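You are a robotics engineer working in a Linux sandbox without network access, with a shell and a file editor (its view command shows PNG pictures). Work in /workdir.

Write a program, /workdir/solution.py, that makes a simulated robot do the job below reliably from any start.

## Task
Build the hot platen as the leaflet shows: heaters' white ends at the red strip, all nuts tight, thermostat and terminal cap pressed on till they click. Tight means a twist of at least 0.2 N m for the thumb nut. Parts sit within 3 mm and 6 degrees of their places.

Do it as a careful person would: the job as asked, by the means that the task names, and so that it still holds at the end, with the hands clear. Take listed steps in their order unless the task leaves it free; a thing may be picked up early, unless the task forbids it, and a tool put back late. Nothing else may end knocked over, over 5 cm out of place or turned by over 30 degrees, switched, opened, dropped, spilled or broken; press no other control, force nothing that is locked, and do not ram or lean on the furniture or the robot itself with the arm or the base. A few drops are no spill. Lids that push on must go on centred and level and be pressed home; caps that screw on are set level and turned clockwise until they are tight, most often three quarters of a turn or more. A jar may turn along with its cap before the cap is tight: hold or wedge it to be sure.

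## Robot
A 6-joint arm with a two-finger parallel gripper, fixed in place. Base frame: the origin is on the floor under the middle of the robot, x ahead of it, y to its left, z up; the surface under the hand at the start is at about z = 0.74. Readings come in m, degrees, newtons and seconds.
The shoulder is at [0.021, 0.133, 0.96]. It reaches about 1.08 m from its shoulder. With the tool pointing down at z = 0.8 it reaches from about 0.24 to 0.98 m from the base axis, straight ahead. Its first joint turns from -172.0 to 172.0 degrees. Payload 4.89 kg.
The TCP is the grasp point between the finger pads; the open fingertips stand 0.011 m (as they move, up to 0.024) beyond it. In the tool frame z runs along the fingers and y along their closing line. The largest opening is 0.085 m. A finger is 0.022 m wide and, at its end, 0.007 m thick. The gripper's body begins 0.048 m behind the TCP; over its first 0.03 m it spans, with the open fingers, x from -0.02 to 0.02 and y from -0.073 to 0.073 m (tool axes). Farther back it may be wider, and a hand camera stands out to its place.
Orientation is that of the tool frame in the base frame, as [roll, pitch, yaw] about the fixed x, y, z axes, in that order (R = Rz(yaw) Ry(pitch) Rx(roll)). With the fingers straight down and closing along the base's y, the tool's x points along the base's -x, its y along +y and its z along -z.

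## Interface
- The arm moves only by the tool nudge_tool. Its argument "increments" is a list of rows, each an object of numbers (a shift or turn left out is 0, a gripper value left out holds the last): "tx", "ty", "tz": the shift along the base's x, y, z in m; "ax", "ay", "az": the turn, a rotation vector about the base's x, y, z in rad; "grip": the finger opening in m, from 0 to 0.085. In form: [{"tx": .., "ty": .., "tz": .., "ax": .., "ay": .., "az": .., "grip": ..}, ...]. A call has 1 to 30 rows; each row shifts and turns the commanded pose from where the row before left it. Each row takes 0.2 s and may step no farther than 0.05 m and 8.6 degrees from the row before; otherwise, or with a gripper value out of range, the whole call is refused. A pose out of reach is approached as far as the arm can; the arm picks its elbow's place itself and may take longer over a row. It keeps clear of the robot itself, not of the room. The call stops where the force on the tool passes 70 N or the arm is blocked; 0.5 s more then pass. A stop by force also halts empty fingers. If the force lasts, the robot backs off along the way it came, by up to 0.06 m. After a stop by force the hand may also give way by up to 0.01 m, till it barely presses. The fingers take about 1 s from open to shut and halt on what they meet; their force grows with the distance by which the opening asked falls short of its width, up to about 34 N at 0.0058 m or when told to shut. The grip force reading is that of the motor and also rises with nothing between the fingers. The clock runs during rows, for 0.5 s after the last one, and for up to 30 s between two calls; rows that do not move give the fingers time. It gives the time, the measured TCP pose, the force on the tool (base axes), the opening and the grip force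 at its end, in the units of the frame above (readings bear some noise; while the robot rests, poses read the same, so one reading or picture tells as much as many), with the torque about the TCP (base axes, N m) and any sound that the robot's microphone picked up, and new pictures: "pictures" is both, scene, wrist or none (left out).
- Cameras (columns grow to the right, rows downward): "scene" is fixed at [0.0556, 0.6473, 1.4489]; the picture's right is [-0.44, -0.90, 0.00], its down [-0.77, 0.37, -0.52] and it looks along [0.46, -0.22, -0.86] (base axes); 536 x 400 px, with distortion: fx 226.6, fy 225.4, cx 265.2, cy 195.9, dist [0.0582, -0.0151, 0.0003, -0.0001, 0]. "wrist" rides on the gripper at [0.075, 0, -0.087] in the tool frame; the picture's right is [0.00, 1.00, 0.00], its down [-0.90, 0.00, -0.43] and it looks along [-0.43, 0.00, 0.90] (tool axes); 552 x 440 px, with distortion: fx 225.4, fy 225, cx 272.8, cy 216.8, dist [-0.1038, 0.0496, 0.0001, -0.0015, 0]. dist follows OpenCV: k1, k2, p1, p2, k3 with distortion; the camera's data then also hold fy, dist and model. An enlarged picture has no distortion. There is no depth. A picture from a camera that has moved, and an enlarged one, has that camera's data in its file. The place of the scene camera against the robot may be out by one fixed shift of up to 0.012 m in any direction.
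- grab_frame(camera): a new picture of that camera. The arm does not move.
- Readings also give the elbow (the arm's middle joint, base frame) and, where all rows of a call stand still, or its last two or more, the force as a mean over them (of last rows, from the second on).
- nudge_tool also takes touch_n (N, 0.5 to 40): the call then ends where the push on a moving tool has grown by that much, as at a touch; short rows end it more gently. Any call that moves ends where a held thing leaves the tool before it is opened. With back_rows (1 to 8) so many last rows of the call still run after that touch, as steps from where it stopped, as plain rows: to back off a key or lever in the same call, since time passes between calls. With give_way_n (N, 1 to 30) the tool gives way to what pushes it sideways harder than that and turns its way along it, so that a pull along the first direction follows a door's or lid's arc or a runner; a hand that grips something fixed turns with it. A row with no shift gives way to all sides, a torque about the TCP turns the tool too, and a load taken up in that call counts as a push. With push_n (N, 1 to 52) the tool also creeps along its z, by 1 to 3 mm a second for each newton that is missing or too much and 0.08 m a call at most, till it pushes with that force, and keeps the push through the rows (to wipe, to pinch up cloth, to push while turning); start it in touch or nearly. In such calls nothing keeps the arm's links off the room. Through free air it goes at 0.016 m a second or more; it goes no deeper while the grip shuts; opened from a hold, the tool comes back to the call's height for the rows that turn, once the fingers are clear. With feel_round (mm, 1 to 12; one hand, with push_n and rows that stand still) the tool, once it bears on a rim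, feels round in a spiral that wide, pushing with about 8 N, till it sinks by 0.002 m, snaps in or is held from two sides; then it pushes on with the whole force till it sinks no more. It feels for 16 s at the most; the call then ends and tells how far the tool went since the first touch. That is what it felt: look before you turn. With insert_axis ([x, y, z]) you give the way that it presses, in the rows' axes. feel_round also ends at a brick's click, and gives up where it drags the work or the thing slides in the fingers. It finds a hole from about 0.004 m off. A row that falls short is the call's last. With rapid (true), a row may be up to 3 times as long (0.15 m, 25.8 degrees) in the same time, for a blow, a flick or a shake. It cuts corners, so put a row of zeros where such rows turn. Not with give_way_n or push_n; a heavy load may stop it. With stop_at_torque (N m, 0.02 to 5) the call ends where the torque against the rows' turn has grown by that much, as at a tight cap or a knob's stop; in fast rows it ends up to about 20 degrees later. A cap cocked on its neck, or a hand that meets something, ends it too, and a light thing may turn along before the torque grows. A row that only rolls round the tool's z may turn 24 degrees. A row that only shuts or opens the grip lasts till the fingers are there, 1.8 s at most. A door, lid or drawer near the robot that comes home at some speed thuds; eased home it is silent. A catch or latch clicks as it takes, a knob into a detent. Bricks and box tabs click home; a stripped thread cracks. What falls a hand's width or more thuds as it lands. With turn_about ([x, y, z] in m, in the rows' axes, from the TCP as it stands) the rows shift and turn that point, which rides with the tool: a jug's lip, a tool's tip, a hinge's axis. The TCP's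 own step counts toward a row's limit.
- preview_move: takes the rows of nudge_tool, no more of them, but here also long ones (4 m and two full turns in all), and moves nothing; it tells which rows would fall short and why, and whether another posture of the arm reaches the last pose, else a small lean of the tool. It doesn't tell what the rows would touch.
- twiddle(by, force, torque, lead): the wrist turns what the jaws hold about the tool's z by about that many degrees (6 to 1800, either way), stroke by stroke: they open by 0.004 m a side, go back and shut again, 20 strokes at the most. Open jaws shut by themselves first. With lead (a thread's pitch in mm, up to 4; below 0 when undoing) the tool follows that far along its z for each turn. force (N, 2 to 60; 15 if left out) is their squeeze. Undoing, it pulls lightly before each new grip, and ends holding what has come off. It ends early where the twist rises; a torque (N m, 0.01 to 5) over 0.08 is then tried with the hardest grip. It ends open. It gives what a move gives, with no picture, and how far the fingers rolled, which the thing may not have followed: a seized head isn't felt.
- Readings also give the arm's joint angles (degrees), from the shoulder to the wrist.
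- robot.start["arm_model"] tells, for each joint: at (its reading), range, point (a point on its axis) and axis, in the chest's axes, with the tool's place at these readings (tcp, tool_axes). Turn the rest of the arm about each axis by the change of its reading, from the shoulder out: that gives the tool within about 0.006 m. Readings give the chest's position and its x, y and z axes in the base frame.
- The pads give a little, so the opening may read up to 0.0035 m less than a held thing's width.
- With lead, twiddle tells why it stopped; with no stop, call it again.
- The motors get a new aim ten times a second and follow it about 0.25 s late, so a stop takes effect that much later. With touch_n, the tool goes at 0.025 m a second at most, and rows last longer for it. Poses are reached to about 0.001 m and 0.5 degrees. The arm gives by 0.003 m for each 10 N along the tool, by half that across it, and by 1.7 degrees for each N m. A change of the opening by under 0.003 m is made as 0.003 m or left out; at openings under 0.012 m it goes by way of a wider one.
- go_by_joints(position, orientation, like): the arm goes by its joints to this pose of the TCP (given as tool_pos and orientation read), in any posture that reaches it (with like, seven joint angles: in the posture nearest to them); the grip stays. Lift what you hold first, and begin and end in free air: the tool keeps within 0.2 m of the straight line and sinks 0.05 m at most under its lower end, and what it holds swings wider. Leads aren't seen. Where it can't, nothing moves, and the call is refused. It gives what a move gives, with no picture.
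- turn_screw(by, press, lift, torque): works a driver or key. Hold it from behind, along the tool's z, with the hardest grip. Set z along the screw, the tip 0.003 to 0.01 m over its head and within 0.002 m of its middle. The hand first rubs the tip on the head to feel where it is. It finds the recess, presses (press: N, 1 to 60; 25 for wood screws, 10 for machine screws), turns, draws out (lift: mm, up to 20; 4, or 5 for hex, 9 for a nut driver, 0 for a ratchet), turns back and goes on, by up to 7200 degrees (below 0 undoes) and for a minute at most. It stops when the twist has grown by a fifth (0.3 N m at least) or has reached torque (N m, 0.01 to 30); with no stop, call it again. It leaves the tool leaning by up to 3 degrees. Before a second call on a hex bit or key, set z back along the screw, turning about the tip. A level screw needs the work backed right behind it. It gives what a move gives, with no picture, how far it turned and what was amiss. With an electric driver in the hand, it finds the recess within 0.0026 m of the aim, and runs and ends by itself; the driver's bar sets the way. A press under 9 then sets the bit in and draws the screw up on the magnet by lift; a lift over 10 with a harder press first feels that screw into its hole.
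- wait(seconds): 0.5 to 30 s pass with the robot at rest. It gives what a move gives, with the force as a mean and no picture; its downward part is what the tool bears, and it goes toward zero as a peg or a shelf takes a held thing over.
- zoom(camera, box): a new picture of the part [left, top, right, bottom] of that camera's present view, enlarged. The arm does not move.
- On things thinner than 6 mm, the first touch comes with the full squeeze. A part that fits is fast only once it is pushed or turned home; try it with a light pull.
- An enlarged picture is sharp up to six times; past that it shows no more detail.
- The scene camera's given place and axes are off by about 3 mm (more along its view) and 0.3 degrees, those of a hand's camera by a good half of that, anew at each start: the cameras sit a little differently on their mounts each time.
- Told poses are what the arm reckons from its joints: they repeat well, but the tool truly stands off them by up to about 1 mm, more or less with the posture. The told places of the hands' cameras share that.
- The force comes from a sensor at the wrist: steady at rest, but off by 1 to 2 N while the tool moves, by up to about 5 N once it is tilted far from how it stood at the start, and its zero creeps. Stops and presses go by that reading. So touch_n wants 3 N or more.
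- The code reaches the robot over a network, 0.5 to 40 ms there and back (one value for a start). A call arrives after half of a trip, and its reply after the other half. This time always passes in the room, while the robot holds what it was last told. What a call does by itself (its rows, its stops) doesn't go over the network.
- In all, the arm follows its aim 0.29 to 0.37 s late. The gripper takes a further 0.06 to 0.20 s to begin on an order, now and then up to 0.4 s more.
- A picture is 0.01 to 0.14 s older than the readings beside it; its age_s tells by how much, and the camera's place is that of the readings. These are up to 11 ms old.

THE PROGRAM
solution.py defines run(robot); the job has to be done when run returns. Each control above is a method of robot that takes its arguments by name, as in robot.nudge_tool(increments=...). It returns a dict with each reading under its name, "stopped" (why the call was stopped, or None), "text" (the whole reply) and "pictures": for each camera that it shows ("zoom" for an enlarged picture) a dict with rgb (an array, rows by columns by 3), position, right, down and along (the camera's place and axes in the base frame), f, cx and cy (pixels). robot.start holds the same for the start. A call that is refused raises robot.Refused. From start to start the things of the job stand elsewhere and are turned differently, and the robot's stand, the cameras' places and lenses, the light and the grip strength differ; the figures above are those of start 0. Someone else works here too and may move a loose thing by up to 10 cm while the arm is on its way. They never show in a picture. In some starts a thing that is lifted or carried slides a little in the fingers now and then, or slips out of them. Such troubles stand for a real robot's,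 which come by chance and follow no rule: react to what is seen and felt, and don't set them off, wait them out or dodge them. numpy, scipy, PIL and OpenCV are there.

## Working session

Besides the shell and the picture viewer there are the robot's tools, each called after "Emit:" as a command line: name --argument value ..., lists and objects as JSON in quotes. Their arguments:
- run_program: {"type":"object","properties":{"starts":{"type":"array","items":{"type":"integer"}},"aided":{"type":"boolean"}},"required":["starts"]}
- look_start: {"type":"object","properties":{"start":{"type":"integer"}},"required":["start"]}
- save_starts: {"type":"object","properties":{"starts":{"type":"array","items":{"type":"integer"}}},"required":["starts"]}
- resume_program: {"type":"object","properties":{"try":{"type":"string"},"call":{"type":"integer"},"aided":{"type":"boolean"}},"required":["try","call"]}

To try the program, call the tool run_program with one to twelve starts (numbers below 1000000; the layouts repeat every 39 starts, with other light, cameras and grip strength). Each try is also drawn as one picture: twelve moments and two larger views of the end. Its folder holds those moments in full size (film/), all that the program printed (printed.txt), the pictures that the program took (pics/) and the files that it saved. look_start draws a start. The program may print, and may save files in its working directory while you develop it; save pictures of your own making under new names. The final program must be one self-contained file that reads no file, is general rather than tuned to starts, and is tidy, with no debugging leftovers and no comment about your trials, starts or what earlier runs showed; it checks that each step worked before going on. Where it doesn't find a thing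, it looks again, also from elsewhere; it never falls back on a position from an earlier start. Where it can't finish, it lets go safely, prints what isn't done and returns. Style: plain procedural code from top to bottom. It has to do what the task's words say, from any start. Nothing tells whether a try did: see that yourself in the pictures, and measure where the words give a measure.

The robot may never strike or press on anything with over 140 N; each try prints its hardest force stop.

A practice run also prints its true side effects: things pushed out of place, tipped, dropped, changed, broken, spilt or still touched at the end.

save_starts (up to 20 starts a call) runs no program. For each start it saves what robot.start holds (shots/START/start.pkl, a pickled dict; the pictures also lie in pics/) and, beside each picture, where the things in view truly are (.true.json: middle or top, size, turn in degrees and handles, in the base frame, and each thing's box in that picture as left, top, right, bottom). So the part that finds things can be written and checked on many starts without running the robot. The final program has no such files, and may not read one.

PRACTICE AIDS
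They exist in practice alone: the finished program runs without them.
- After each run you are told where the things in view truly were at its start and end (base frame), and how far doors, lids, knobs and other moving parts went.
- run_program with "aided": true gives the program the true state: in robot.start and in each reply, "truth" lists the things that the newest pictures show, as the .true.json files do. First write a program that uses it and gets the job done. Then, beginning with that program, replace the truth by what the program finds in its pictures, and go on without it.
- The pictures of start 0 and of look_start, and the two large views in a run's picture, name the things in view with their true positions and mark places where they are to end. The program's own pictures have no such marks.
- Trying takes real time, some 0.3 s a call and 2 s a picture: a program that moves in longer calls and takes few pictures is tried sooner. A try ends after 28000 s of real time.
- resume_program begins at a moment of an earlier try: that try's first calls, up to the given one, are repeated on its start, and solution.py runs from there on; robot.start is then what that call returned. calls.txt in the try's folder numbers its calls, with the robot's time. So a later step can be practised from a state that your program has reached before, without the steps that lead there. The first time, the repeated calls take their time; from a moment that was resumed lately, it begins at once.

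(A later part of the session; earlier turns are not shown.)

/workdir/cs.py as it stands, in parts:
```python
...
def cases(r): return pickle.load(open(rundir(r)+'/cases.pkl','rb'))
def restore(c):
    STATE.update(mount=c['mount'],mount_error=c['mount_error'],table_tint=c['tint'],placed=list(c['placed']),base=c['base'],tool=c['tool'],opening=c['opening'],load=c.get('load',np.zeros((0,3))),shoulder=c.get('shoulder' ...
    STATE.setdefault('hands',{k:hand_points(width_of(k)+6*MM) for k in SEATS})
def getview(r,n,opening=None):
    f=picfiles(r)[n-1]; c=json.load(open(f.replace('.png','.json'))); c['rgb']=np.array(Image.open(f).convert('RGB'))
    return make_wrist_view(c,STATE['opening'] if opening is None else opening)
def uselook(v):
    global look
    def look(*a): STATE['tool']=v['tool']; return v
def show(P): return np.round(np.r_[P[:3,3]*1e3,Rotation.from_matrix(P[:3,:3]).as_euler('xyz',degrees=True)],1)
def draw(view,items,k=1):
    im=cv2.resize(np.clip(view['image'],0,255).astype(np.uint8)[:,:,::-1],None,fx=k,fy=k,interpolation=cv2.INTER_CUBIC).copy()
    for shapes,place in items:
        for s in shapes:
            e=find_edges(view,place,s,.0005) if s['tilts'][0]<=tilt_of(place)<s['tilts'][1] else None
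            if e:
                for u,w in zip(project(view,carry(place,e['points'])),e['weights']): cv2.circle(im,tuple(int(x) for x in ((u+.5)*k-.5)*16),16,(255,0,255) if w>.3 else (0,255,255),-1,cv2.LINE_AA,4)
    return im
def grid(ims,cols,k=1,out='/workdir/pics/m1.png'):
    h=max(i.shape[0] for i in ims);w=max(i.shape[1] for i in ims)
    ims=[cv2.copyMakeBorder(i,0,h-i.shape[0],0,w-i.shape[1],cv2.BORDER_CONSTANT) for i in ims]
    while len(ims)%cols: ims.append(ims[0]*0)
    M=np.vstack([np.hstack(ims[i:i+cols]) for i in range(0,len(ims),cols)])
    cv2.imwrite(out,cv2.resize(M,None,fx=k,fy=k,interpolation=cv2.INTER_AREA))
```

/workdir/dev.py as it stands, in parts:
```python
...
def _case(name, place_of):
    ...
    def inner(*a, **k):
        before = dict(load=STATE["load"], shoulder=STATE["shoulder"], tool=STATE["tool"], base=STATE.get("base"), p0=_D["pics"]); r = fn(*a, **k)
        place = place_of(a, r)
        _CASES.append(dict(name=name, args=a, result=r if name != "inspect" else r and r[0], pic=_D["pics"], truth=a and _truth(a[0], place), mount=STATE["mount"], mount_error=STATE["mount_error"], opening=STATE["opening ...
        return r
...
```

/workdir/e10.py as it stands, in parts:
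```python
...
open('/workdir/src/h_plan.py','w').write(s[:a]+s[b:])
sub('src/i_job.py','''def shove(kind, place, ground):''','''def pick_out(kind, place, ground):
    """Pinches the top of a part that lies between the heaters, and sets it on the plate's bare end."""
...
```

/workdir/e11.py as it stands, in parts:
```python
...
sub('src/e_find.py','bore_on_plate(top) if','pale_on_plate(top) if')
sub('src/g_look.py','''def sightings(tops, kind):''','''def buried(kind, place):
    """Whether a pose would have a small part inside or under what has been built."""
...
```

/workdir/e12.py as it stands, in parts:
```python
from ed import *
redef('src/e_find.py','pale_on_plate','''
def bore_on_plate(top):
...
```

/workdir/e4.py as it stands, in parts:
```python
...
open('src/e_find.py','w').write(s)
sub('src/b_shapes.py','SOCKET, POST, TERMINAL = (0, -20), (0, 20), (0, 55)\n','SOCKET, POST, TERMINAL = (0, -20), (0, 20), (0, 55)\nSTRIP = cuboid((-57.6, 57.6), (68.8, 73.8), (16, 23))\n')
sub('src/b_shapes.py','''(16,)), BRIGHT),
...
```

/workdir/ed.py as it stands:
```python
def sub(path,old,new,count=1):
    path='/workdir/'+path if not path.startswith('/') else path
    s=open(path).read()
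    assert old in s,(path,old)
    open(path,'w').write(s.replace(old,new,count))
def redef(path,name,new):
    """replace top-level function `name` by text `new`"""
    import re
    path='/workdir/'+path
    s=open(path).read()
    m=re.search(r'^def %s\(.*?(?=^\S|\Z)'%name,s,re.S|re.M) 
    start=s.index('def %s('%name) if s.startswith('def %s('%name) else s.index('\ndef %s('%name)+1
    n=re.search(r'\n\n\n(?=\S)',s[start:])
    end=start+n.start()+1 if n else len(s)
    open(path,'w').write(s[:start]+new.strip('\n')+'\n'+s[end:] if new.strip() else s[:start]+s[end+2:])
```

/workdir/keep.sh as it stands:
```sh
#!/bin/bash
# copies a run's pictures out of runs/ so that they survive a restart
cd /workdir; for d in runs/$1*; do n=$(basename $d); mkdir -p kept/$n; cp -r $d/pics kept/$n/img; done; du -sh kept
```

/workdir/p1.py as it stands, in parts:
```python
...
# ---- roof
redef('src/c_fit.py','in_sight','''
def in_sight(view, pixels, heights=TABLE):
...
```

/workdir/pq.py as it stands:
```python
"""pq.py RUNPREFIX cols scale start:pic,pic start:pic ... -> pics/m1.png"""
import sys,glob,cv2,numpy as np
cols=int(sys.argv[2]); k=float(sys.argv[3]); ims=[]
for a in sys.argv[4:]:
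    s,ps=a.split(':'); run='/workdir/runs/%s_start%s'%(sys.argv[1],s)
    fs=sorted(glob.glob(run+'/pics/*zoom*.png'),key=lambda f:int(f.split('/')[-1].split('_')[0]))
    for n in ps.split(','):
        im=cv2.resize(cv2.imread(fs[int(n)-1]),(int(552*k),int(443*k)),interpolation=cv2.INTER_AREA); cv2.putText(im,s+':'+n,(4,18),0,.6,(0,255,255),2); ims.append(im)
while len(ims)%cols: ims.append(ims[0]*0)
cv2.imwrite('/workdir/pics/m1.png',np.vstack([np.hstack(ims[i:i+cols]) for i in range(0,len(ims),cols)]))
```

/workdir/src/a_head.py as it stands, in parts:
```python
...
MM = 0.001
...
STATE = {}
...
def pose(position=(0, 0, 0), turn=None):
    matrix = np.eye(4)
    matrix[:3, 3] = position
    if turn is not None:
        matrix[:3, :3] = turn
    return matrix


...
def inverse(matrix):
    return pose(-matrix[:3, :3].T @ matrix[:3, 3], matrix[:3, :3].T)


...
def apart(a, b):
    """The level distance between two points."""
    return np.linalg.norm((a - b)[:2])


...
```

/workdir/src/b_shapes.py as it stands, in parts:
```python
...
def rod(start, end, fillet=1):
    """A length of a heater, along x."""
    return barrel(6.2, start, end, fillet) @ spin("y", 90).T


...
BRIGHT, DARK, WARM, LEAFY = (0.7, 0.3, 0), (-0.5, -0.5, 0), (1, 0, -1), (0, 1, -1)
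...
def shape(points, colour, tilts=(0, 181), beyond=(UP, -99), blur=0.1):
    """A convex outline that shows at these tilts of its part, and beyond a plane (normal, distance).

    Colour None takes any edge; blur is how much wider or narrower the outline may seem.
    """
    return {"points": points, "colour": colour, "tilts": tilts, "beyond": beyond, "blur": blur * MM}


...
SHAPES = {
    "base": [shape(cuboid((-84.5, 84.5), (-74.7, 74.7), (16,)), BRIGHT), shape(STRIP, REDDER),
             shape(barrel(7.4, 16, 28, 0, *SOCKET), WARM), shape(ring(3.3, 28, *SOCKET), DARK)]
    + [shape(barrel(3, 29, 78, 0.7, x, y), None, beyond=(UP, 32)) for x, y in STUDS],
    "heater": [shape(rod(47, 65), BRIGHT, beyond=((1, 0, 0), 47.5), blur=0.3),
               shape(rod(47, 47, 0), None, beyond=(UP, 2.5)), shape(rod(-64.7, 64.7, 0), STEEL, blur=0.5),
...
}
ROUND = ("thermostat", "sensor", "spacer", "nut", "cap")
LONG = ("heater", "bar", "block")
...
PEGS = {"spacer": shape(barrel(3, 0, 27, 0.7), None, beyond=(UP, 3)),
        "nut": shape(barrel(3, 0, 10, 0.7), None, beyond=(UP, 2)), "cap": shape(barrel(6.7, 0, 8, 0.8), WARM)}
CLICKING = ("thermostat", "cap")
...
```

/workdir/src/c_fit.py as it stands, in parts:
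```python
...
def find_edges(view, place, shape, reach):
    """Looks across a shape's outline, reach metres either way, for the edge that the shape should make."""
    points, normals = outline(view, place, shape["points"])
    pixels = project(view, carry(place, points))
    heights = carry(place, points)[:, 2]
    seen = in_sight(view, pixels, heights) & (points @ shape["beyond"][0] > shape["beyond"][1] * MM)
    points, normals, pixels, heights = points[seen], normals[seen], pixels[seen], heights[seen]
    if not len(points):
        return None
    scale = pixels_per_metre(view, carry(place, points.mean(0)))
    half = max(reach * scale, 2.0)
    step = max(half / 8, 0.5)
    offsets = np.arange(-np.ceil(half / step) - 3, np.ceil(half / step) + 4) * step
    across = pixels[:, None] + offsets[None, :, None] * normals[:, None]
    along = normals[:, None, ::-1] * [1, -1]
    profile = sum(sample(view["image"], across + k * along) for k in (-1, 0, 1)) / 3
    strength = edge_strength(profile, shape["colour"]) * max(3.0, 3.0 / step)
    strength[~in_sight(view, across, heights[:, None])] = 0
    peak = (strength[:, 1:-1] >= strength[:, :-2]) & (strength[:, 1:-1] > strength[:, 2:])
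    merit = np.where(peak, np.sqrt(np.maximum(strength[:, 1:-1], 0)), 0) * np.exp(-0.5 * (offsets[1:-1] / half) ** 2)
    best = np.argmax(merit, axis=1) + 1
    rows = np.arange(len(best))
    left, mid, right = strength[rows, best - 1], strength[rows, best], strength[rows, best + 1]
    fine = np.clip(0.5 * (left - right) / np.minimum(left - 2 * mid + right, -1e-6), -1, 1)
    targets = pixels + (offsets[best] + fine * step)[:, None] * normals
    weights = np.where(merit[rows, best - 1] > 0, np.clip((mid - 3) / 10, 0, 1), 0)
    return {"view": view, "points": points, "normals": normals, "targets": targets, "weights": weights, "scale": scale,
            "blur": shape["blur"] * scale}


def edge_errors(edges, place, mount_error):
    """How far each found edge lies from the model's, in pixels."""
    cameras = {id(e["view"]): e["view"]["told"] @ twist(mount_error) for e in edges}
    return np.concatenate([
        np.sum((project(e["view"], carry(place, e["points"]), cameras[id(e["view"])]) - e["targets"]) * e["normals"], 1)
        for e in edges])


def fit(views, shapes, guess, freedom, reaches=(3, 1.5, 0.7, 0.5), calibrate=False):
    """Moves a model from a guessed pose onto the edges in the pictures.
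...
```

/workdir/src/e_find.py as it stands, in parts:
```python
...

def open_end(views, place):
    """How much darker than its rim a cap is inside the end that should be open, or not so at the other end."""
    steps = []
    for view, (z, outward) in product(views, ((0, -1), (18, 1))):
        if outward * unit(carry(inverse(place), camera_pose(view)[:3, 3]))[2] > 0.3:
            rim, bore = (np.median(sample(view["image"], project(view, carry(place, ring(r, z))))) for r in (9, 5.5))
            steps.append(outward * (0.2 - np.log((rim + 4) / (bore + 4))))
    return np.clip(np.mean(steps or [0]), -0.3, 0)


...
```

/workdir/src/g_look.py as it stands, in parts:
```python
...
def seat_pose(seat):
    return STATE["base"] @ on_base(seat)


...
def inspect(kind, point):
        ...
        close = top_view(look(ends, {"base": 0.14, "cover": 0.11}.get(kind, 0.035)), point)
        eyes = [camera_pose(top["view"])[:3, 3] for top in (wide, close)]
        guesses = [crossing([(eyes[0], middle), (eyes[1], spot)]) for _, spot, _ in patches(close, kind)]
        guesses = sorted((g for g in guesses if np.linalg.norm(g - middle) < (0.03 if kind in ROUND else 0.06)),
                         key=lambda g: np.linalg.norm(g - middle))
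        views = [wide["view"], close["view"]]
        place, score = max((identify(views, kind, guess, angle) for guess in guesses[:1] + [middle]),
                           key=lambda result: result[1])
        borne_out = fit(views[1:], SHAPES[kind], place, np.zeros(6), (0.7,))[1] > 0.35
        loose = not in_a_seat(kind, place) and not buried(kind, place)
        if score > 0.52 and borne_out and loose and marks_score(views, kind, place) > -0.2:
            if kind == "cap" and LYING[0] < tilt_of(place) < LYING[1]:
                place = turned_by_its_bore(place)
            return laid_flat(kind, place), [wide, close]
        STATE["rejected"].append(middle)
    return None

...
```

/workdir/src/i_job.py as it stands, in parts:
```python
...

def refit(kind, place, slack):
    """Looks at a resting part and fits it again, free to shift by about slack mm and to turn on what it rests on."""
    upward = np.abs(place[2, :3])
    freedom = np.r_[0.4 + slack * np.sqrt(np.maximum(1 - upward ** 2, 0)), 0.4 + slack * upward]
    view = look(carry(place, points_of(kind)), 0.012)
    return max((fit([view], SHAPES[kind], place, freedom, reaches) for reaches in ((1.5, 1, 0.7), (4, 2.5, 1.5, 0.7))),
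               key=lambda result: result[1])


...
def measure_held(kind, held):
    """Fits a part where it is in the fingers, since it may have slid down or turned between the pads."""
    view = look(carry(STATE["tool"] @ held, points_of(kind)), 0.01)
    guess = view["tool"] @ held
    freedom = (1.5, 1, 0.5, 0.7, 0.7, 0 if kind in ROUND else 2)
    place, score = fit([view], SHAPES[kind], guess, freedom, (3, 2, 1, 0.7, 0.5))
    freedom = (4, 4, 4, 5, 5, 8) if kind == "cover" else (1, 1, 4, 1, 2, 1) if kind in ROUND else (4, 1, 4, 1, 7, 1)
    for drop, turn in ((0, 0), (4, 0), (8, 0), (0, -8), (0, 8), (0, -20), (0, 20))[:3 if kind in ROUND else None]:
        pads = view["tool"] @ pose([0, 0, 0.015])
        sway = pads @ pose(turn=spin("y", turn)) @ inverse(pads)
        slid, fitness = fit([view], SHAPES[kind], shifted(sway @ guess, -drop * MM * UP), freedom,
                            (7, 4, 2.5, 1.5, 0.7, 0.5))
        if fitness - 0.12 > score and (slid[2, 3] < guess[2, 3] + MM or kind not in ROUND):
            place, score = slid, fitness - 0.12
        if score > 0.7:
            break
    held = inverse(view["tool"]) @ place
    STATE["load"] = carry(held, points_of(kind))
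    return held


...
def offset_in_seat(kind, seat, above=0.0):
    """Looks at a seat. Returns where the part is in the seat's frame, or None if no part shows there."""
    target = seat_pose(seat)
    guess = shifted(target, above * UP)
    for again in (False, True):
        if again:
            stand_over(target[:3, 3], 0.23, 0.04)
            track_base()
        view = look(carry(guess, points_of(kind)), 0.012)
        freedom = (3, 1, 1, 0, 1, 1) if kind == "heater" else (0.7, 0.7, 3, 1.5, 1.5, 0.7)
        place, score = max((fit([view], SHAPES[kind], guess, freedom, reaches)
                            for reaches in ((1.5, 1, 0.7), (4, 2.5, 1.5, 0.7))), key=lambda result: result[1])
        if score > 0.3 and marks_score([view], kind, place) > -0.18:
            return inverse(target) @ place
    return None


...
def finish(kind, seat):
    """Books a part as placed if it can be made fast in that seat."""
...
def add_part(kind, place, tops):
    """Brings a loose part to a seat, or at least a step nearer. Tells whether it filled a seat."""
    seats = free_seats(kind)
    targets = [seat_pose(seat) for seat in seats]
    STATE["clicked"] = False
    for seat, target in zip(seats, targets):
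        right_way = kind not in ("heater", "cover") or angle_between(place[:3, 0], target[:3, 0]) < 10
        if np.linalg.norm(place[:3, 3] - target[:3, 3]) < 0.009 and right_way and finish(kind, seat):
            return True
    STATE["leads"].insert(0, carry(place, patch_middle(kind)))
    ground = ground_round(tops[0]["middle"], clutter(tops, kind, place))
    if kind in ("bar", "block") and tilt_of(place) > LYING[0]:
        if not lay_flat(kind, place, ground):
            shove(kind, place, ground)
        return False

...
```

```bash
cd /workdir; python sm.py 041 220; ./keep.sh 041
```

```text
== 041_start39 1529 c636 p175 END 20 | The platen is built.
== 041_start41 1655 c699 p202 END 20 | The platen is built.
    74s p22 heater ok: slid[0,0,0,0,4,0] s0.82@p24
   219s p51 heater NO: n42 n45 n46 n47 n48 cinf cinf shove
   252s p55 heater NO: cinf set_down
== 041_start42 1500 c620 p175 END 20 | The platen is built.
== 041_start43 1769 c730 p194 END 20 | The platen is built.
   367s p78 block NO: refit 0.345@p79 slid[0,0,0,0,-1,0] s0.28@p80 feel feel feel LOWERFAIL@p81 slid[-1,0,-3,0,11,0] s0.31@p82 slid[0,0,0,0,0,0] s0.33@p84 feel feel feel LOWERFAIL@p85 slid[0,0,0,0,0,-1] s0.28@p86 feel fe
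   672s p101 block ok: c29.7 c29.7 slid[-2,0,23,0,18,0] s0.54@p104 slid[2,2,-9,0,-4,-1] s0.48@p106
   853s p143 cover ok: slid[-1,-1,-6,0,1,3] s0.98@p145
== 041_start44 1572 c629 p183 END 20 | The platen is built.
   510s p100 spacer NO: refit 0.0144@p101 TAKEFAIL@p101
== 041_start47 1688 c678 p195 END 20 | The platen is built.
   185s p43 heater NO: LEFT THE@c122
   565s p122 spacer ok: track[0,0,0] s0.50@p127
   680s p143 nut ok: feel feel feel LOWERFAIL@p147 feel feel feel LOWERFAIL@p150
== 041_start48 1511 c598 p175 END 20 | The platen is built.
   535s p108 spacer ok: track[0,0,0] s0.50@p113
== 041_start53 1637 c653 p186 END 20 | The platen is built.
    74s p22 heater NO: c25.5 set_down
  1579s p178 cap ok: press_on_top
== 041_start54 1633 c655 p198 END 20 | The platen is built.
   188s p45 heater ok: cr6
   229s p52 thermostat NO: refit 0.000835@p53 TAKEFAIL@p53
   671s p141 cover NO: LEFT THE@c437
== 041_start55 1533 c599 p177 END 20 | The platen is built.
== 041_start57 1419 c977 p299 END 14 | Not done: cover (1), nut (4), cap (1)
   207s p46 heater ok: n42 slid[0,0,-6,0,3,-1] s0.70@p48
   445s p88 block NO: feel FINISHFAIL@p93
   488s p96 block NO: <tilt4 z43> FINISHFAIL@p100 FINISHFAIL@p105
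   529s p108 block NO: <tilt4 z43> FINISHFAIL@p112 FINISHFAIL@p117
   569s p120 block ok: <tilt4 z44>
   650s p143 spacer NO: FINISHFAIL@p149
   689s p152 spacer NO: <tilt0 z60> FINISHFAIL@p154 FINISHFAIL@p160
   720s p163 spacer NO: <tilt0 z60> track[0,0,0] s0.51@p168 FINISHFAIL@p169
   758s p172 spacer NO: <tilt0 z59> FINISHFAIL@p174 FINISHFAIL@p180
   787s p183 spacer ok: <tilt0 z60>
   858s p202 cover NO: feel FINISHFAIL@p205
   916s p208 cover NO: recov[0,0,0] s0.25@p206 <tilt2 z44> FINISHFAIL@p209 FINISHFAIL@p212
   954s p215 cover NO: recov[0,0,0] s0.25@p213 <tilt3 z44> FINISHFAIL@p216 FINISHFAIL@p219
   996s p223 cover NO: recov[0,0,0] s0.24@p220 n221 <tilt3 z43> FINISHFAIL@p224 FINISHFAIL@p227
  1036s p230 cover NO: recov[0,0,0] s0.23@p228 <tilt3 z44> FINISHFAIL@p231 FINISHFAIL@p234
  1071s p237 cover NO: recov[0,0,0] s0.26@p235 <tilt2 z43> FINISHFAIL@p238 FINISHFAIL@p241
  1111s p244 cover NO: recov[0,0,0] s0.22@p242 <tilt3 z44> FINISHFAIL@p245 FINISHFAIL@p248
  1154s p252 cover NO: recov[0,0,0] s0.24@p249 n250 <tilt2 z43> FINISHFAIL@p253 FINISHFAIL@p256
  1193s p259 cover NO: recov[0,0,0] s0.22@p257 <tilt2 z44> FINISHFAIL@p260 FINISHFAIL@p263
  1232s p266 cover NO: recov[0,0,0] s0.24@p264 <tilt3 z44> FINISHFAIL@p267 FINISHFAIL@p270
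  1271s p273 cover NO: recov[0,0,0] s0.25@p271 <tilt3 z43> FINISHFAIL@p274 FINISHFAIL@p277
  1310s p280 cover NO: recov[0,0,0] s0.25@p278 <tilt3 z43> FINISHFAIL@p281 FINISHFAIL@p284
  1349s p287 cover NO: recov[0,0,0] s0.23@p285 <tilt3 z43> FINISHFAIL@p288 FINISHFAIL@p291
  1388s p294 cover NO: recov[0,0,0] s0.23@p292 <tilt3 z43> FINISHFAIL@p295 FINISHFAIL@p298
  end: cover recov[0,0,0] s0.25@p299
== 041_start97 1639 c619 p179 END 20 | The platen is built.
   661s p131 nut ok: TIGHTFAIL
745M	kept
```

```bash
cd /workdir && grep -v drift runs/041_start57/log.txt | grep -E "offset_in_seat (heater|bar|block|spacer)" | head -16 | cut -c1-150; grep -v drift runs/041_start57/log.txt | awk '$3=="p88"||$3=="p89"||$3=="p90"||$3=="p91"' | cut -c1-190; python pq.py 041 3 0.8 57:50,91,93,96,120,125
```

```text
   107 c66 p27   offset_in_seat heater (-46.8,0,22.2,90) 0 -> [ 1.1 1.1 -0.7 -0. 0.4 -0.1] 
   148 c93 p34   offset_in_seat heater (46.8,0,22.2,90) 0 -> [ 0.2 -0.6 0.2 0. -0.1 -0.2] 
   184 c116 p41   offset_in_seat heater (-17.6,0,22.2,90) 0 -> [-0.8 0.3 0.3 -0. -0.1 0. ] 
   241 c147 p51   offset_in_seat heater (17.6,0,22.2,90) 0 -> [ 0.1 -0.1 0. 0. -0.2 -0.6] 
   356 c223 p72   offset_in_seat bar (0,52,28.6,0) 0 -> [-0. 0.1 0.2 -0.2 -0.4 0.1] 
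   395 c250 p79   offset_in_seat bar (0,-52,28.6,0) 0 -> [-0.1 0. 0.9 -0.1 -1. 0. ] 
   439 c275 p86   offset_in_seat block (0,52,38.8,0) 0 -> [-0. 0.5 0.3 -0.5 0. -0.1] 
   481 c300 p93   offset_in_seat block (0,-52,38.8,0) 0 -> [-0.1 0.5 4.6 -0.5 -2.7 -0.2] 
   491 c311 p100   offset_in_seat block (0,-52,38.8,0) 0 -> [ 0. 0.6 5. -1.4 -2.8 0. ] 
   521 c334 p105   offset_in_seat block (0,-52,38.8,0) 0 -> [ 0. 0.2 4.7 -0.7 -2.9 0.1] 
   532 c345 p112   offset_in_seat block (0,-52,38.8,0) 0 -> [ 0.5 0.2 5. -0.8 -2.7 0.2] 
   561 c368 p117   offset_in_seat block (0,-52,38.8,0) 0 -> [ 0.1 0.4 4.9 -0.9 -2.8 -0.1] 
   569 c376 p122   offset_in_seat block (0,-52,38.8,0) 0 -> [-0.2 -0.2 0.9 -0.1 0.3 -0.3] 
   610 c405 p133   offset_in_seat spacer (-72,52,51,0) 0 -> [-0.2 -0.1 0.6 -0.3 0. -0. ] 
   644 c429 p141   offset_in_seat spacer (72,52,51,0) 0 -> [-0.3 -0.1 0.1 -0.2 -0.3 0. ] 
   682 c455 p149   offset_in_seat spacer (72,-52,51,0) 0 -> [ 0.2 -0. 8.6 -1.2 -2. 0. ] 
   445 c279 p88  identify ([311.2 764.4 739.8 0. -0. 33.8],0.958)
   445 c279 p88  identify ([311.2 764.4 739.8 0. -0. 33.8],0.958)
   445 c279 p88 inspect  -> ([311.2 764.4 740. 0. 0. 33.8],({},{})) 
   445 c279 p88 > add_part block [311.2 764.4 740. 0. 0. 33.8] ({},{})
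   445 c279 p88  plan_grasp  -> (4.27,[ 331.1 777.8 766.1 -180.  0. -146.2],0,[510.3 434.2 805. 180. 0. 135.1]) 
   454 c283 p89   refit  -> ([311. 764.3 740.2 -0. -0.1 33.8],1) 
   460 c286 p89  take  -> [ 23.7 -0. 26.1 180. 0.2 180. ] 
   463 c288 p90   measure_held [ 23.8 -0.1 26.2 180.  0.2 -179.7] d[-0.1 -0.1 -0.1 -0.1 0. -0.3] best 0.96 of 2
   463 c289 p91   track_base [ 0.1 0.2 0. 0. -0. 0.2] best 0.80 of 1
   463 c289 p91   aim_at [0. 0. 0. 0. 0. 0.] best 0.00 of 0
   467 c291 p91  line_up  -> ([ 23.8 -0.1 26.2 180.  0.2 -179.7],[510.8 434.3 805. 179.9 -0.2 135.5]) 
   467 c291 p91  start [ 0. -0.2 43.6 179.7 -0.1 135.6]
   470 c293 p91     . nudge_tool {'touch_n': 5} [ 0.   0.1 26.3] F [-0.3, 0.4, 0.6]  0.0381   stopped in row 6: the force on the tool changed by as much as was asked; th
   472 c294 p91     . nudge_tool {'push_n': 5} [ 0.1  0.1 26.3] F [-1.3, 1.2, 4.1] [-0.55, 0.1, 3.37] 0.0381   
   478 c296 p91     . nudge_tool {'push_n': 8, 'feel_round': 1.5} [ 0.2 -0.1  6. ] F [-0.6, 0.0, 1.6] [-0.92, -0.05, 4.85] 0.0381   stopped in row 3: it sank and bears again, or is held from
   478 c296 p91  lower  -> True 
```

View /workdir/pics/m1.png

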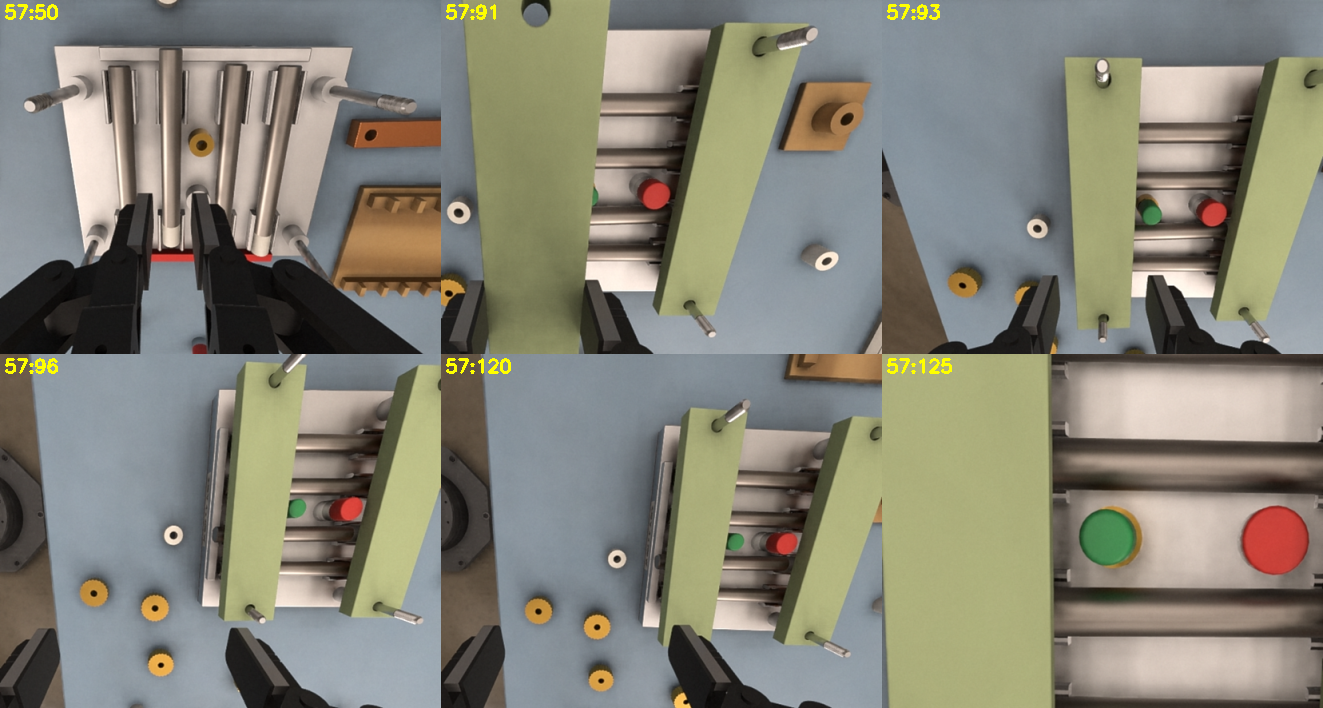

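```bash
cd /workdir && grep -v drift runs/041_start57/log.txt | awk '$3=="p46"||$3=="p47"||$3=="p48"||$3=="p49"||$3=="p50"||$3=="p51"||$3=="p77"' | cut -c1-170; cat > t31.py <<'EOF'
from cs import *
import sys
r=sys.argv[1]; ims=[]
for p in map(int,sys.argv[2].split(',')):
    c=[c for c in cases(r) if c['pic']==p and c['name'] in('refit','measure_held','offset_in_seat','inspect','aim_at')][0]; restore(c); v=getview(r,p); k=c['args'][0]
    P={'refit':lambda:c['result'][0],'inspect':lambda:c['result'],'aim_at':lambda:c['result'],'measure_held':lambda:v['tool']@c['result'],'offset_in_seat':lambda:seat_pose(c['args'][1])@c['result']}[c['name']]()
    ims.append(draw(v,[(SHAPES[k] if c['name']!='aim_at' else [PEGS[k]],P)],2))
grid(ims,int(sys.argv[3]),float(sys.argv[4])/2)
EOF
python t31.py 041_start57 47,48,51,79 2 1.1
```

```text
   207 c126 p46  identify ([298.2 750.4 754.1 0.3 -5.8 1.2],0.684)
   207 c126 p46 inspect  -> ([298.2 750.4 754.1 0.3 -5.8 1.2],({},{})) [6s cpu]
   207 c126 p46 > add_part heater [298.2 750.4 754.1 0.3 -5.8 1.2] ({},{})
   207 c126 p46  plan_grasp  -> (5.74,[ 298.1 750.4 774.5 -180.  0. -178.8],0,[ 543.8 476.9 782.6 -180. -5.8 -134.9]) 
   217 c130 p47   refit  -> ([298.2 748.4 754.1 0.1 -5.7 3.6],0.516) 
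   222 c133 p47  take  -> [ 0.1 -0. 22.2 180. 5.8 180. ] 
   229 c137 p48   measure_held [ -0.9 0.4 27.8 -180.  2.8 -179.3] d[ 0.5 0.4 -5.7 -0. 3. -0.7] best 0.70 of 8
   229 c138 p49   track_base [-0.1 -0.1 0. 0. -0. -0. ] best 0.79 of 1
   229 c138 p49   aim_at [0. 0. 0. 0. 0. 0.] best 0.00 of 0
   234 c141 p49  line_up  -> ([ -0.9 0.4 27.8 -180.  2.8 -179.3],[ 542.9 475.6 790.1 180. -2.8 -134.3]) 
   234 c141 p49  start [ -0.1 -0.2 14.1 179.8 -2.9 -134.6]
   237 c143 p49  lower  -> True 
   241 c146 p50   track_base [ 0. 0. 0. 0. -0. 0.1] best 0.80 of 1
   241 c147 p51   offset_in_seat heater (17.6,0,22.2,90) 0 -> [ 0.1 -0.1 0. 0. -0.2 -0.6] 
   241 c147 p51   offset_in_seat  best 0.45 of 2
   241 c147 p51  finish  -> True 
   241 c147 p51 add_part  -> True 
   241 c147 p51 sightings ({},{},{},{},{},{}) thermostat -> (([663 640 753],0),([471 401 753],0),([754 401 753],0)) 
   241 c147 p51 > inspect thermostat [663 640 753]
   376 c237 p77   track_base [-0.1 -0. -0. -0. -0. 0.2] best 0.77 of 1
   376 c237 p77   aim_at [0. 0. 0. 0. 0. 0.] best 0.00 of 0
   384 c242 p77  line_up  -> ([ 16.1 -0.1 25.9 -180. -0.2 0.1],[504.6 440.2 794.6 180. -0.2 135.2]) 
   384 c242 p77  start [ -0.9 0.2 54.1 -180. -0.3 135.3]
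   390 c244 p77     . nudge_tool {'touch_n': 5} [-0.1 -0.4  6.4] F [-0.4, 0.1, -2.2]  0.0179   stopped in row 16: the force on the tool changed by as much as was asked; t
   391 c245 p77     . nudge_tool {'push_n': 5} [ 0.  -0.4  6.3] F [-1.4, -0.8, 3.9] [-1.42, -0.53, 2.67] 0.0179   
   392 c246 p77  lower  -> True 
```

View /workdir/pics/m1.png

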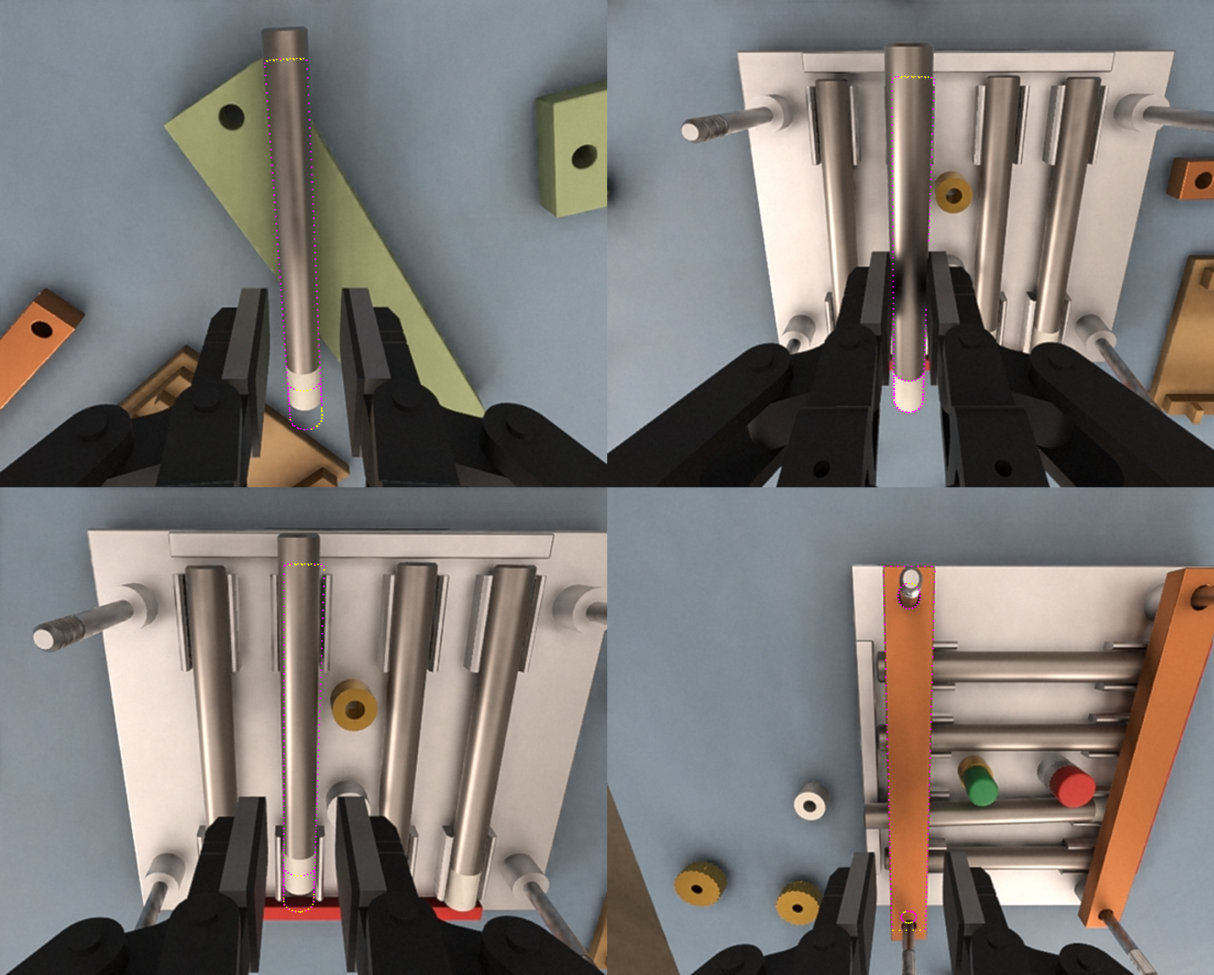

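```bash
cd /workdir && cat > t32.py <<'EOF'
from cs import *
import sys,glob
ENDS=[dict(SHAPES['heater'][0],beyond=((1,0,0),63.5)),SHAPES['heater'][1],SHAPES['heater'][3]]
def ends(views,place):
    out=[]
    for v in views:
        for s in ENDS:
            e=find_edges(v,place,s,1.5*MM)
            out.append(np.nan if not e else np.mean(e['weights']*(np.abs(edge_errors([e],place,STATE['mount_error']))<max(1.2*MM*e['scale'],1.5))))
    return np.array(out)
res={}
for d in sorted(glob.glob('runs/041*')):
    r=d.split('/')[1]
    for c in cases(r):
        if not c['args'] or not isinstance(c['args'][0],str) or c['args'][0]!='heater' or c['result'] is None or c['name']=='aim_at': continue
        restore(c); STATE['base']=c['base_after']; v=getview(r,c['pic'])
        P={'refit':lambda:c['result'][0],'inspect':lambda:c['result'],'measure_held':lambda:v['tool']@c['result'],'offset_in_seat':lambda:seat_pose(c['args'][1])@c['result']}[c['name']]()
        e=ends([v],P); res.setdefault(c['name'],[]).append((np.nanmean(e),max(np.nanmean(ends([v],P@pose([s*MM,0,0]))) for s in (-12,-8,-5,5,8,12)),r[9:],c['pic'],e))
for k,v in res.items():
    v.sort(key=lambda x:x[0]); print(k,'own',np.percentile([x[0] for x in v],[5,25,50,75]),'shifted',np.percentile([x[1] for x in v],[50,90,100]))
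    for x in v[:5]: print('    %.2f %.2f'%x[:2],*x[2:])
EOF
python t32.py
```

```text
inspect own [0.88 1.   1.   1.  ] shifted [0.58 0.69 0.84]
    0.31 0.84 57 46 [0.   0.34 0.59]
    0.78 0.60 43 22 [1.   1.   0.33]
    0.87 0.45 41 51 [0.71 0.9  1.  ]
    0.89 0.57 44 29 [1.   1.   0.67]
    0.90 0.67 44 43 [1.  1.  0.7]
refit own [0.83 0.87 0.95 1.  ] shifted [0.57 0.7  1.  ]
    0.45 1.00 57 47 [0.65 0.4  0.28]
    0.83 0.74 42 37 [1.  1.  0.5]
    0.83 0.44 43 30 [1.  1.  0.5]
    0.83 0.72 97 25 [1.  1.  0.5]
    0.86 0.57 39 30 [1.   1.   0.57]
measure_held own [0.95 1.   1.   1.  ] shifted [0.7  0.81 0.87]
    0.81 0.69 57 48 [1.   1.   0.43]
    0.93 0.72 53 25 [1.   0.86  nan]
    0.94 0.73 43 45 [1.   0.82 1.  ]
    0.96 0.67 53 47 [1.   1.   0.88]
    0.97 0.70 43 31 [1.   0.91 1.  ]
offset_in_seat own [0.91 0.95 1.   1.  ] shifted [0.71 0.83 0.98]
    0.30 0.98 57 51 [0.   0.64 0.25]
    0.73 0.73 39 34 [0.77 1.   0.43]
    0.82 0.75 41 34 [1.   0.9  0.57]
    0.91 0.59 47 58 [1.   1.   0.73]
    0.92 0.70 47 34 [1.   0.9  0.86]
```

```bash
cd /workdir && cat > e15.py <<'EOF'
from ed import *
sub('src/c_fit.py','''"weights": weights, "scale": scale,
            "blur": shape["blur"] * scale}''','''"weights": weights, "scale": scale,
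            "blur": shape["blur"] * scale, "merit": merit[rows, best - 1]}''')
sub('src/b_shapes.py','''ROUND = (''','''HEATER_ENDS = [shape(rod(47, 65), BRIGHT, beyond=((1, 0, 0), 63.5)), SHAPES["heater"][1], SHAPES["heater"][3]]
ROUND = (''')
sub('src/e_find.py','''def open_end(views, place):''','''def fit_ends(views, kind, place, score):
    """Mends a fit of a heater that has caught its long sides but not its ends. Returns the pose and its score."""
    def merit(result):
        edges = [find_edges(view, result[0], end, MM) for view in views for end in HEATER_ENDS]
        return result[1] + 0.5 * np.mean([np.log(e["merit"].mean() + 1) for e in edges if e] or [0])

    if kind != "heater":
        return place, score
    other = max((fit(views, SHAPES[kind], place @ pose([shift * MM, 0, 0]), (3, 1, 3, 0, 3, 1), (4, 2.5, 1.5, 0.7))
                 for shift in (-15, -10, -5, 5, 10, 15)), key=merit)
    return other if merit(other) > merit((place, score)) + 0.08 else (place, score)


def open_end(views, place):''')
sub('src/g_look.py','''        borne_out = fit(''','''        place, score = fit_ends(views, kind, place, score)
        borne_out = fit(''')
sub('src/i_job.py','''    return max((fit([view], SHAPES[kind], place, freedom, reaches) for reaches in ((1.5, 1, 0.7), (4, 2.5, 1.5, 0.7))),
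               key=lambda result: result[1])
''','''    return fit_nearby(view, kind, place, freedom)
''')
sub('src/i_job.py','''def refit(kind, place, slack):''','''def fit_nearby(view, kind, guess, freedom):
    results = [fit([view], SHAPES[kind], guess, freedom, reaches) for reaches in ((1.5, 1, 0.7), (4, 2.5, 1.5, 0.7))]
    return fit_ends([view], kind, *max(results, key=lambda result: result[1]))


def refit(kind, place, slack):''')
sub('src/i_job.py','''        place, score = max((fit([view], SHAPES[kind], guess, freedom, reaches)
                            for reaches in ((1.5, 1, 0.7), (4, 2.5, 1.5, 0.7))), key=lambda result: result[1])
''','''        place, score = fit_nearby(view, kind, guess, freedom)
''')
sub('src/i_job.py','''    held = inverse(view["tool"]) @ place
''','''    held = inverse(view["tool"]) @ fit_ends([view], kind, place, score)[0]
''')
sub('src/i_job.py','''        if np.linalg.norm(place[:3, 3] - target[:3, 3]) < 0.009 and right_way and finish(kind, seat):''','''        low = abs(place[2, 3] - target[2, 3]) < (0.009 if kind in ("nut", *CLICKING) else 0.003)
        if apart(place[:3, 3], target[:3, 3]) < 0.005 and low and right_way and finish(kind, seat):''')
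EOF
python e15.py; cat > t33.py <<'EOF'
from cs import *
import cs,sys,glob
res={};rng=np.random.default_rng(0)
cs.stand_over=lambda *a:None; cs.track_base=lambda:None
for d in sorted(glob.glob('runs/041*')):
    r=d.split('/')[1]
    for c in cases(r):
        if not c['args'] or not isinstance(c['args'][0],str) or c['args'][0]!='heater' or c['result'] is None or c['name'] in('aim_at','inspect'): continue
        for s in (0,rng.choice([-1,1])*rng.uniform(4,14)):
            restore(c); STATE['base']=c['base_after']; v=getview(r,c['pic']); uselook(v); S=pose([s*MM,0,0])
            if c['name']=='refit': e=inverse(c['result'][0])@refit('heater',c['args'][1]@S,3)[0]
            if c['name']=='measure_held': e=inverse(c['result'])@measure_held('heater',c['args'][1]@S)
            if c['name']=='offset_in_seat':
                P=seat_pose(c['args'][1])@c['result']; STATE['base']=STATE['base']@pose([0,s*MM,0]); o=offset_in_seat(*c['args'])
                e=np.eye(4) if o is None and s else inverse(P)@seat_pose(c['args'][1])@o
            res.setdefault((c['name'],s!=0),[]).append((np.abs(e[:3,3]).max()*1e3,r[9:],c['pic'],round(s,1),show(e)))
for k,v in res.items():
    v.sort(key=lambda x:-x[0]); print(k,np.percentile([x[0] for x in v],[50,75,90]))
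    for x in v[:4]:
        if x[0]>1: print('    %.2f'%x[0],*x[1:])
EOF
time python t33.py
```

```text
('refit', False) [0. 0. 0.]
    7.74 57 47 0 [-7.7  0.1  1.  -0.   2.1 -0.2]
    2.40 39 23 0 [ 2.4 -0.  -1.5  0.   0.9  0. ]
    1.96 47 49 0 [ 1.4  0.  -2.   0.  -0.6 -0. ]
('refit', np.True_) [0.75 1.26 1.49]
    7.77 57 47 5.3 [-7.8  0.1  0.8 -0.   2.  -0.2]
    2.08 53 53 -8.3 [ 2.1  0.  -2.   0.   0.5  0. ]
    1.66 55 32 13.8 [ 1.7  0.  -1.5 -0.   0.3 -0. ]
    1.57 97 25 9.0 [ 1.6 -0.  -1.2 -0.   0.5  0. ]
('measure_held', False) [0. 0. 0.]
    2.29 57 48 0 [ 2.3  0.1 -1.9 -0.   0.1 -0.1]
('measure_held', np.True_) [1.03 3.3  5.57]
    10.74 47 50 13.3 [  7.7   0.7 -10.7   0.   -5.2  -0.5]
    8.04 48 24 -6.3 [-0.2 -0.2 -8.   0.  -5.4  0.3]
    7.37 39 38 4.0 [ 1.5  0.3 -7.4  0.  -9.  -0.3]
    7.23 42 31 -12.8 [-7.2  0.5 -3.3  0.2 -9.4 -0.6]
('offset_in_seat', False) [0. 0. 0.]
    7.65 57 51 0 [-7.7  0.4  1.1 -0.   2.  -0.2]
    1.93 41 34 0 [-1.9  0.   1.7 -0.  -0.4  0. ]
    1.72 39 34 0 [-1.7  0.   0.7 -0.  -1.3  0. ]
('offset_in_seat', np.True_) [1.73 2.26 2.8 ]
    7.65 57 51 -12.7 [-7.6  0.4  1.4  0.   2.2 -0.2]
    3.97 54 72 -9.6 [-0.7  0.3  4.  -0.   0.8 -0.1]
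    3.09 54 50 5.4 [-2.3 -0.   3.1 -0.  -0.1  0. ]
    3.09 48 34 9.6 [-3.1 -0.   2.8  0.  -0.7 -0. ]
real	0m47.263s
user	0m47.278s
sys	0m0.132s
```

```bash
cd /workdir; ls; wc -l src/*; cat build.sh; ls runs | tail -30
```

```text
__pycache__
b1.txt
b2.txt
ba0.py
bench.py
build.sh
cross.py
cs.py
dev.py
drop.py
e1.py
e10.py
e11.py
e12.py
e13.py
e14.py
e15.py
e2.py
e3.py
e4.py
e5.py
e6.py
e7.py
e8.py
e9.py
ed.py
exp1.py
exp2.py
exp3.py
exp_head.py
geo.py
keep.sh
kept
lg.sh
lib0.py
meas.py
meas2.py
mkres.py
modeA.py
modeB.py
mont.py
mount1.npy
off.py
p1.py
p2.py
p3.py
p4.py
p5.py
pics
pm.py
pq.py
resume.py
runs
shots
slips.py
sm.py
solution.py
src
src_v1
src_v2
src_v3
start0
stop_nut.py
t1.py
t10.py
t11.py
t12.py
t13.py
t14.py
t15.py
t16.py
t17.py
t18.py
t19.py
t2.py
t20.py
t21.py
t22.py
t23.py
t24.py
t25.py
t26.py
t27.py
t28.py
t29.py
t3.py
t30.py
t31.py
t32.py
t33.py
t4.py
t5.py
t6.py
t7.py
t8.py
t9.py
   70 src/a_head.py
  164 src/b_shapes.py
  166 src/c_fit.py
   17 src/d_view.py
  235 src/e_find.py
  174 src/f_arm.py
  284 src/g_look.py
  200 src/h_plan.py
  421 src/i_job.py
 1731 total
#!/bin/bash
cd /workdir
cat src/*.py > solution.py
for extra in "$@"; do cat $extra.py >> solution.py; done
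python -m py_compile solution.py && wc -l solution.py
023_start12
024_start12
025_start12
026_start2
027_start2
028_start10
029_start3
030_start3
031_start3
032_start5
033_start5
034_start7
035_start7
036_start7
037_start11
038_start12
039_start8
040_start8
041_start39
041_start41
041_start42
041_start43
041_start44
041_start47
041_start48
041_start53
041_start54
041_start55
041_start57
041_start97
```

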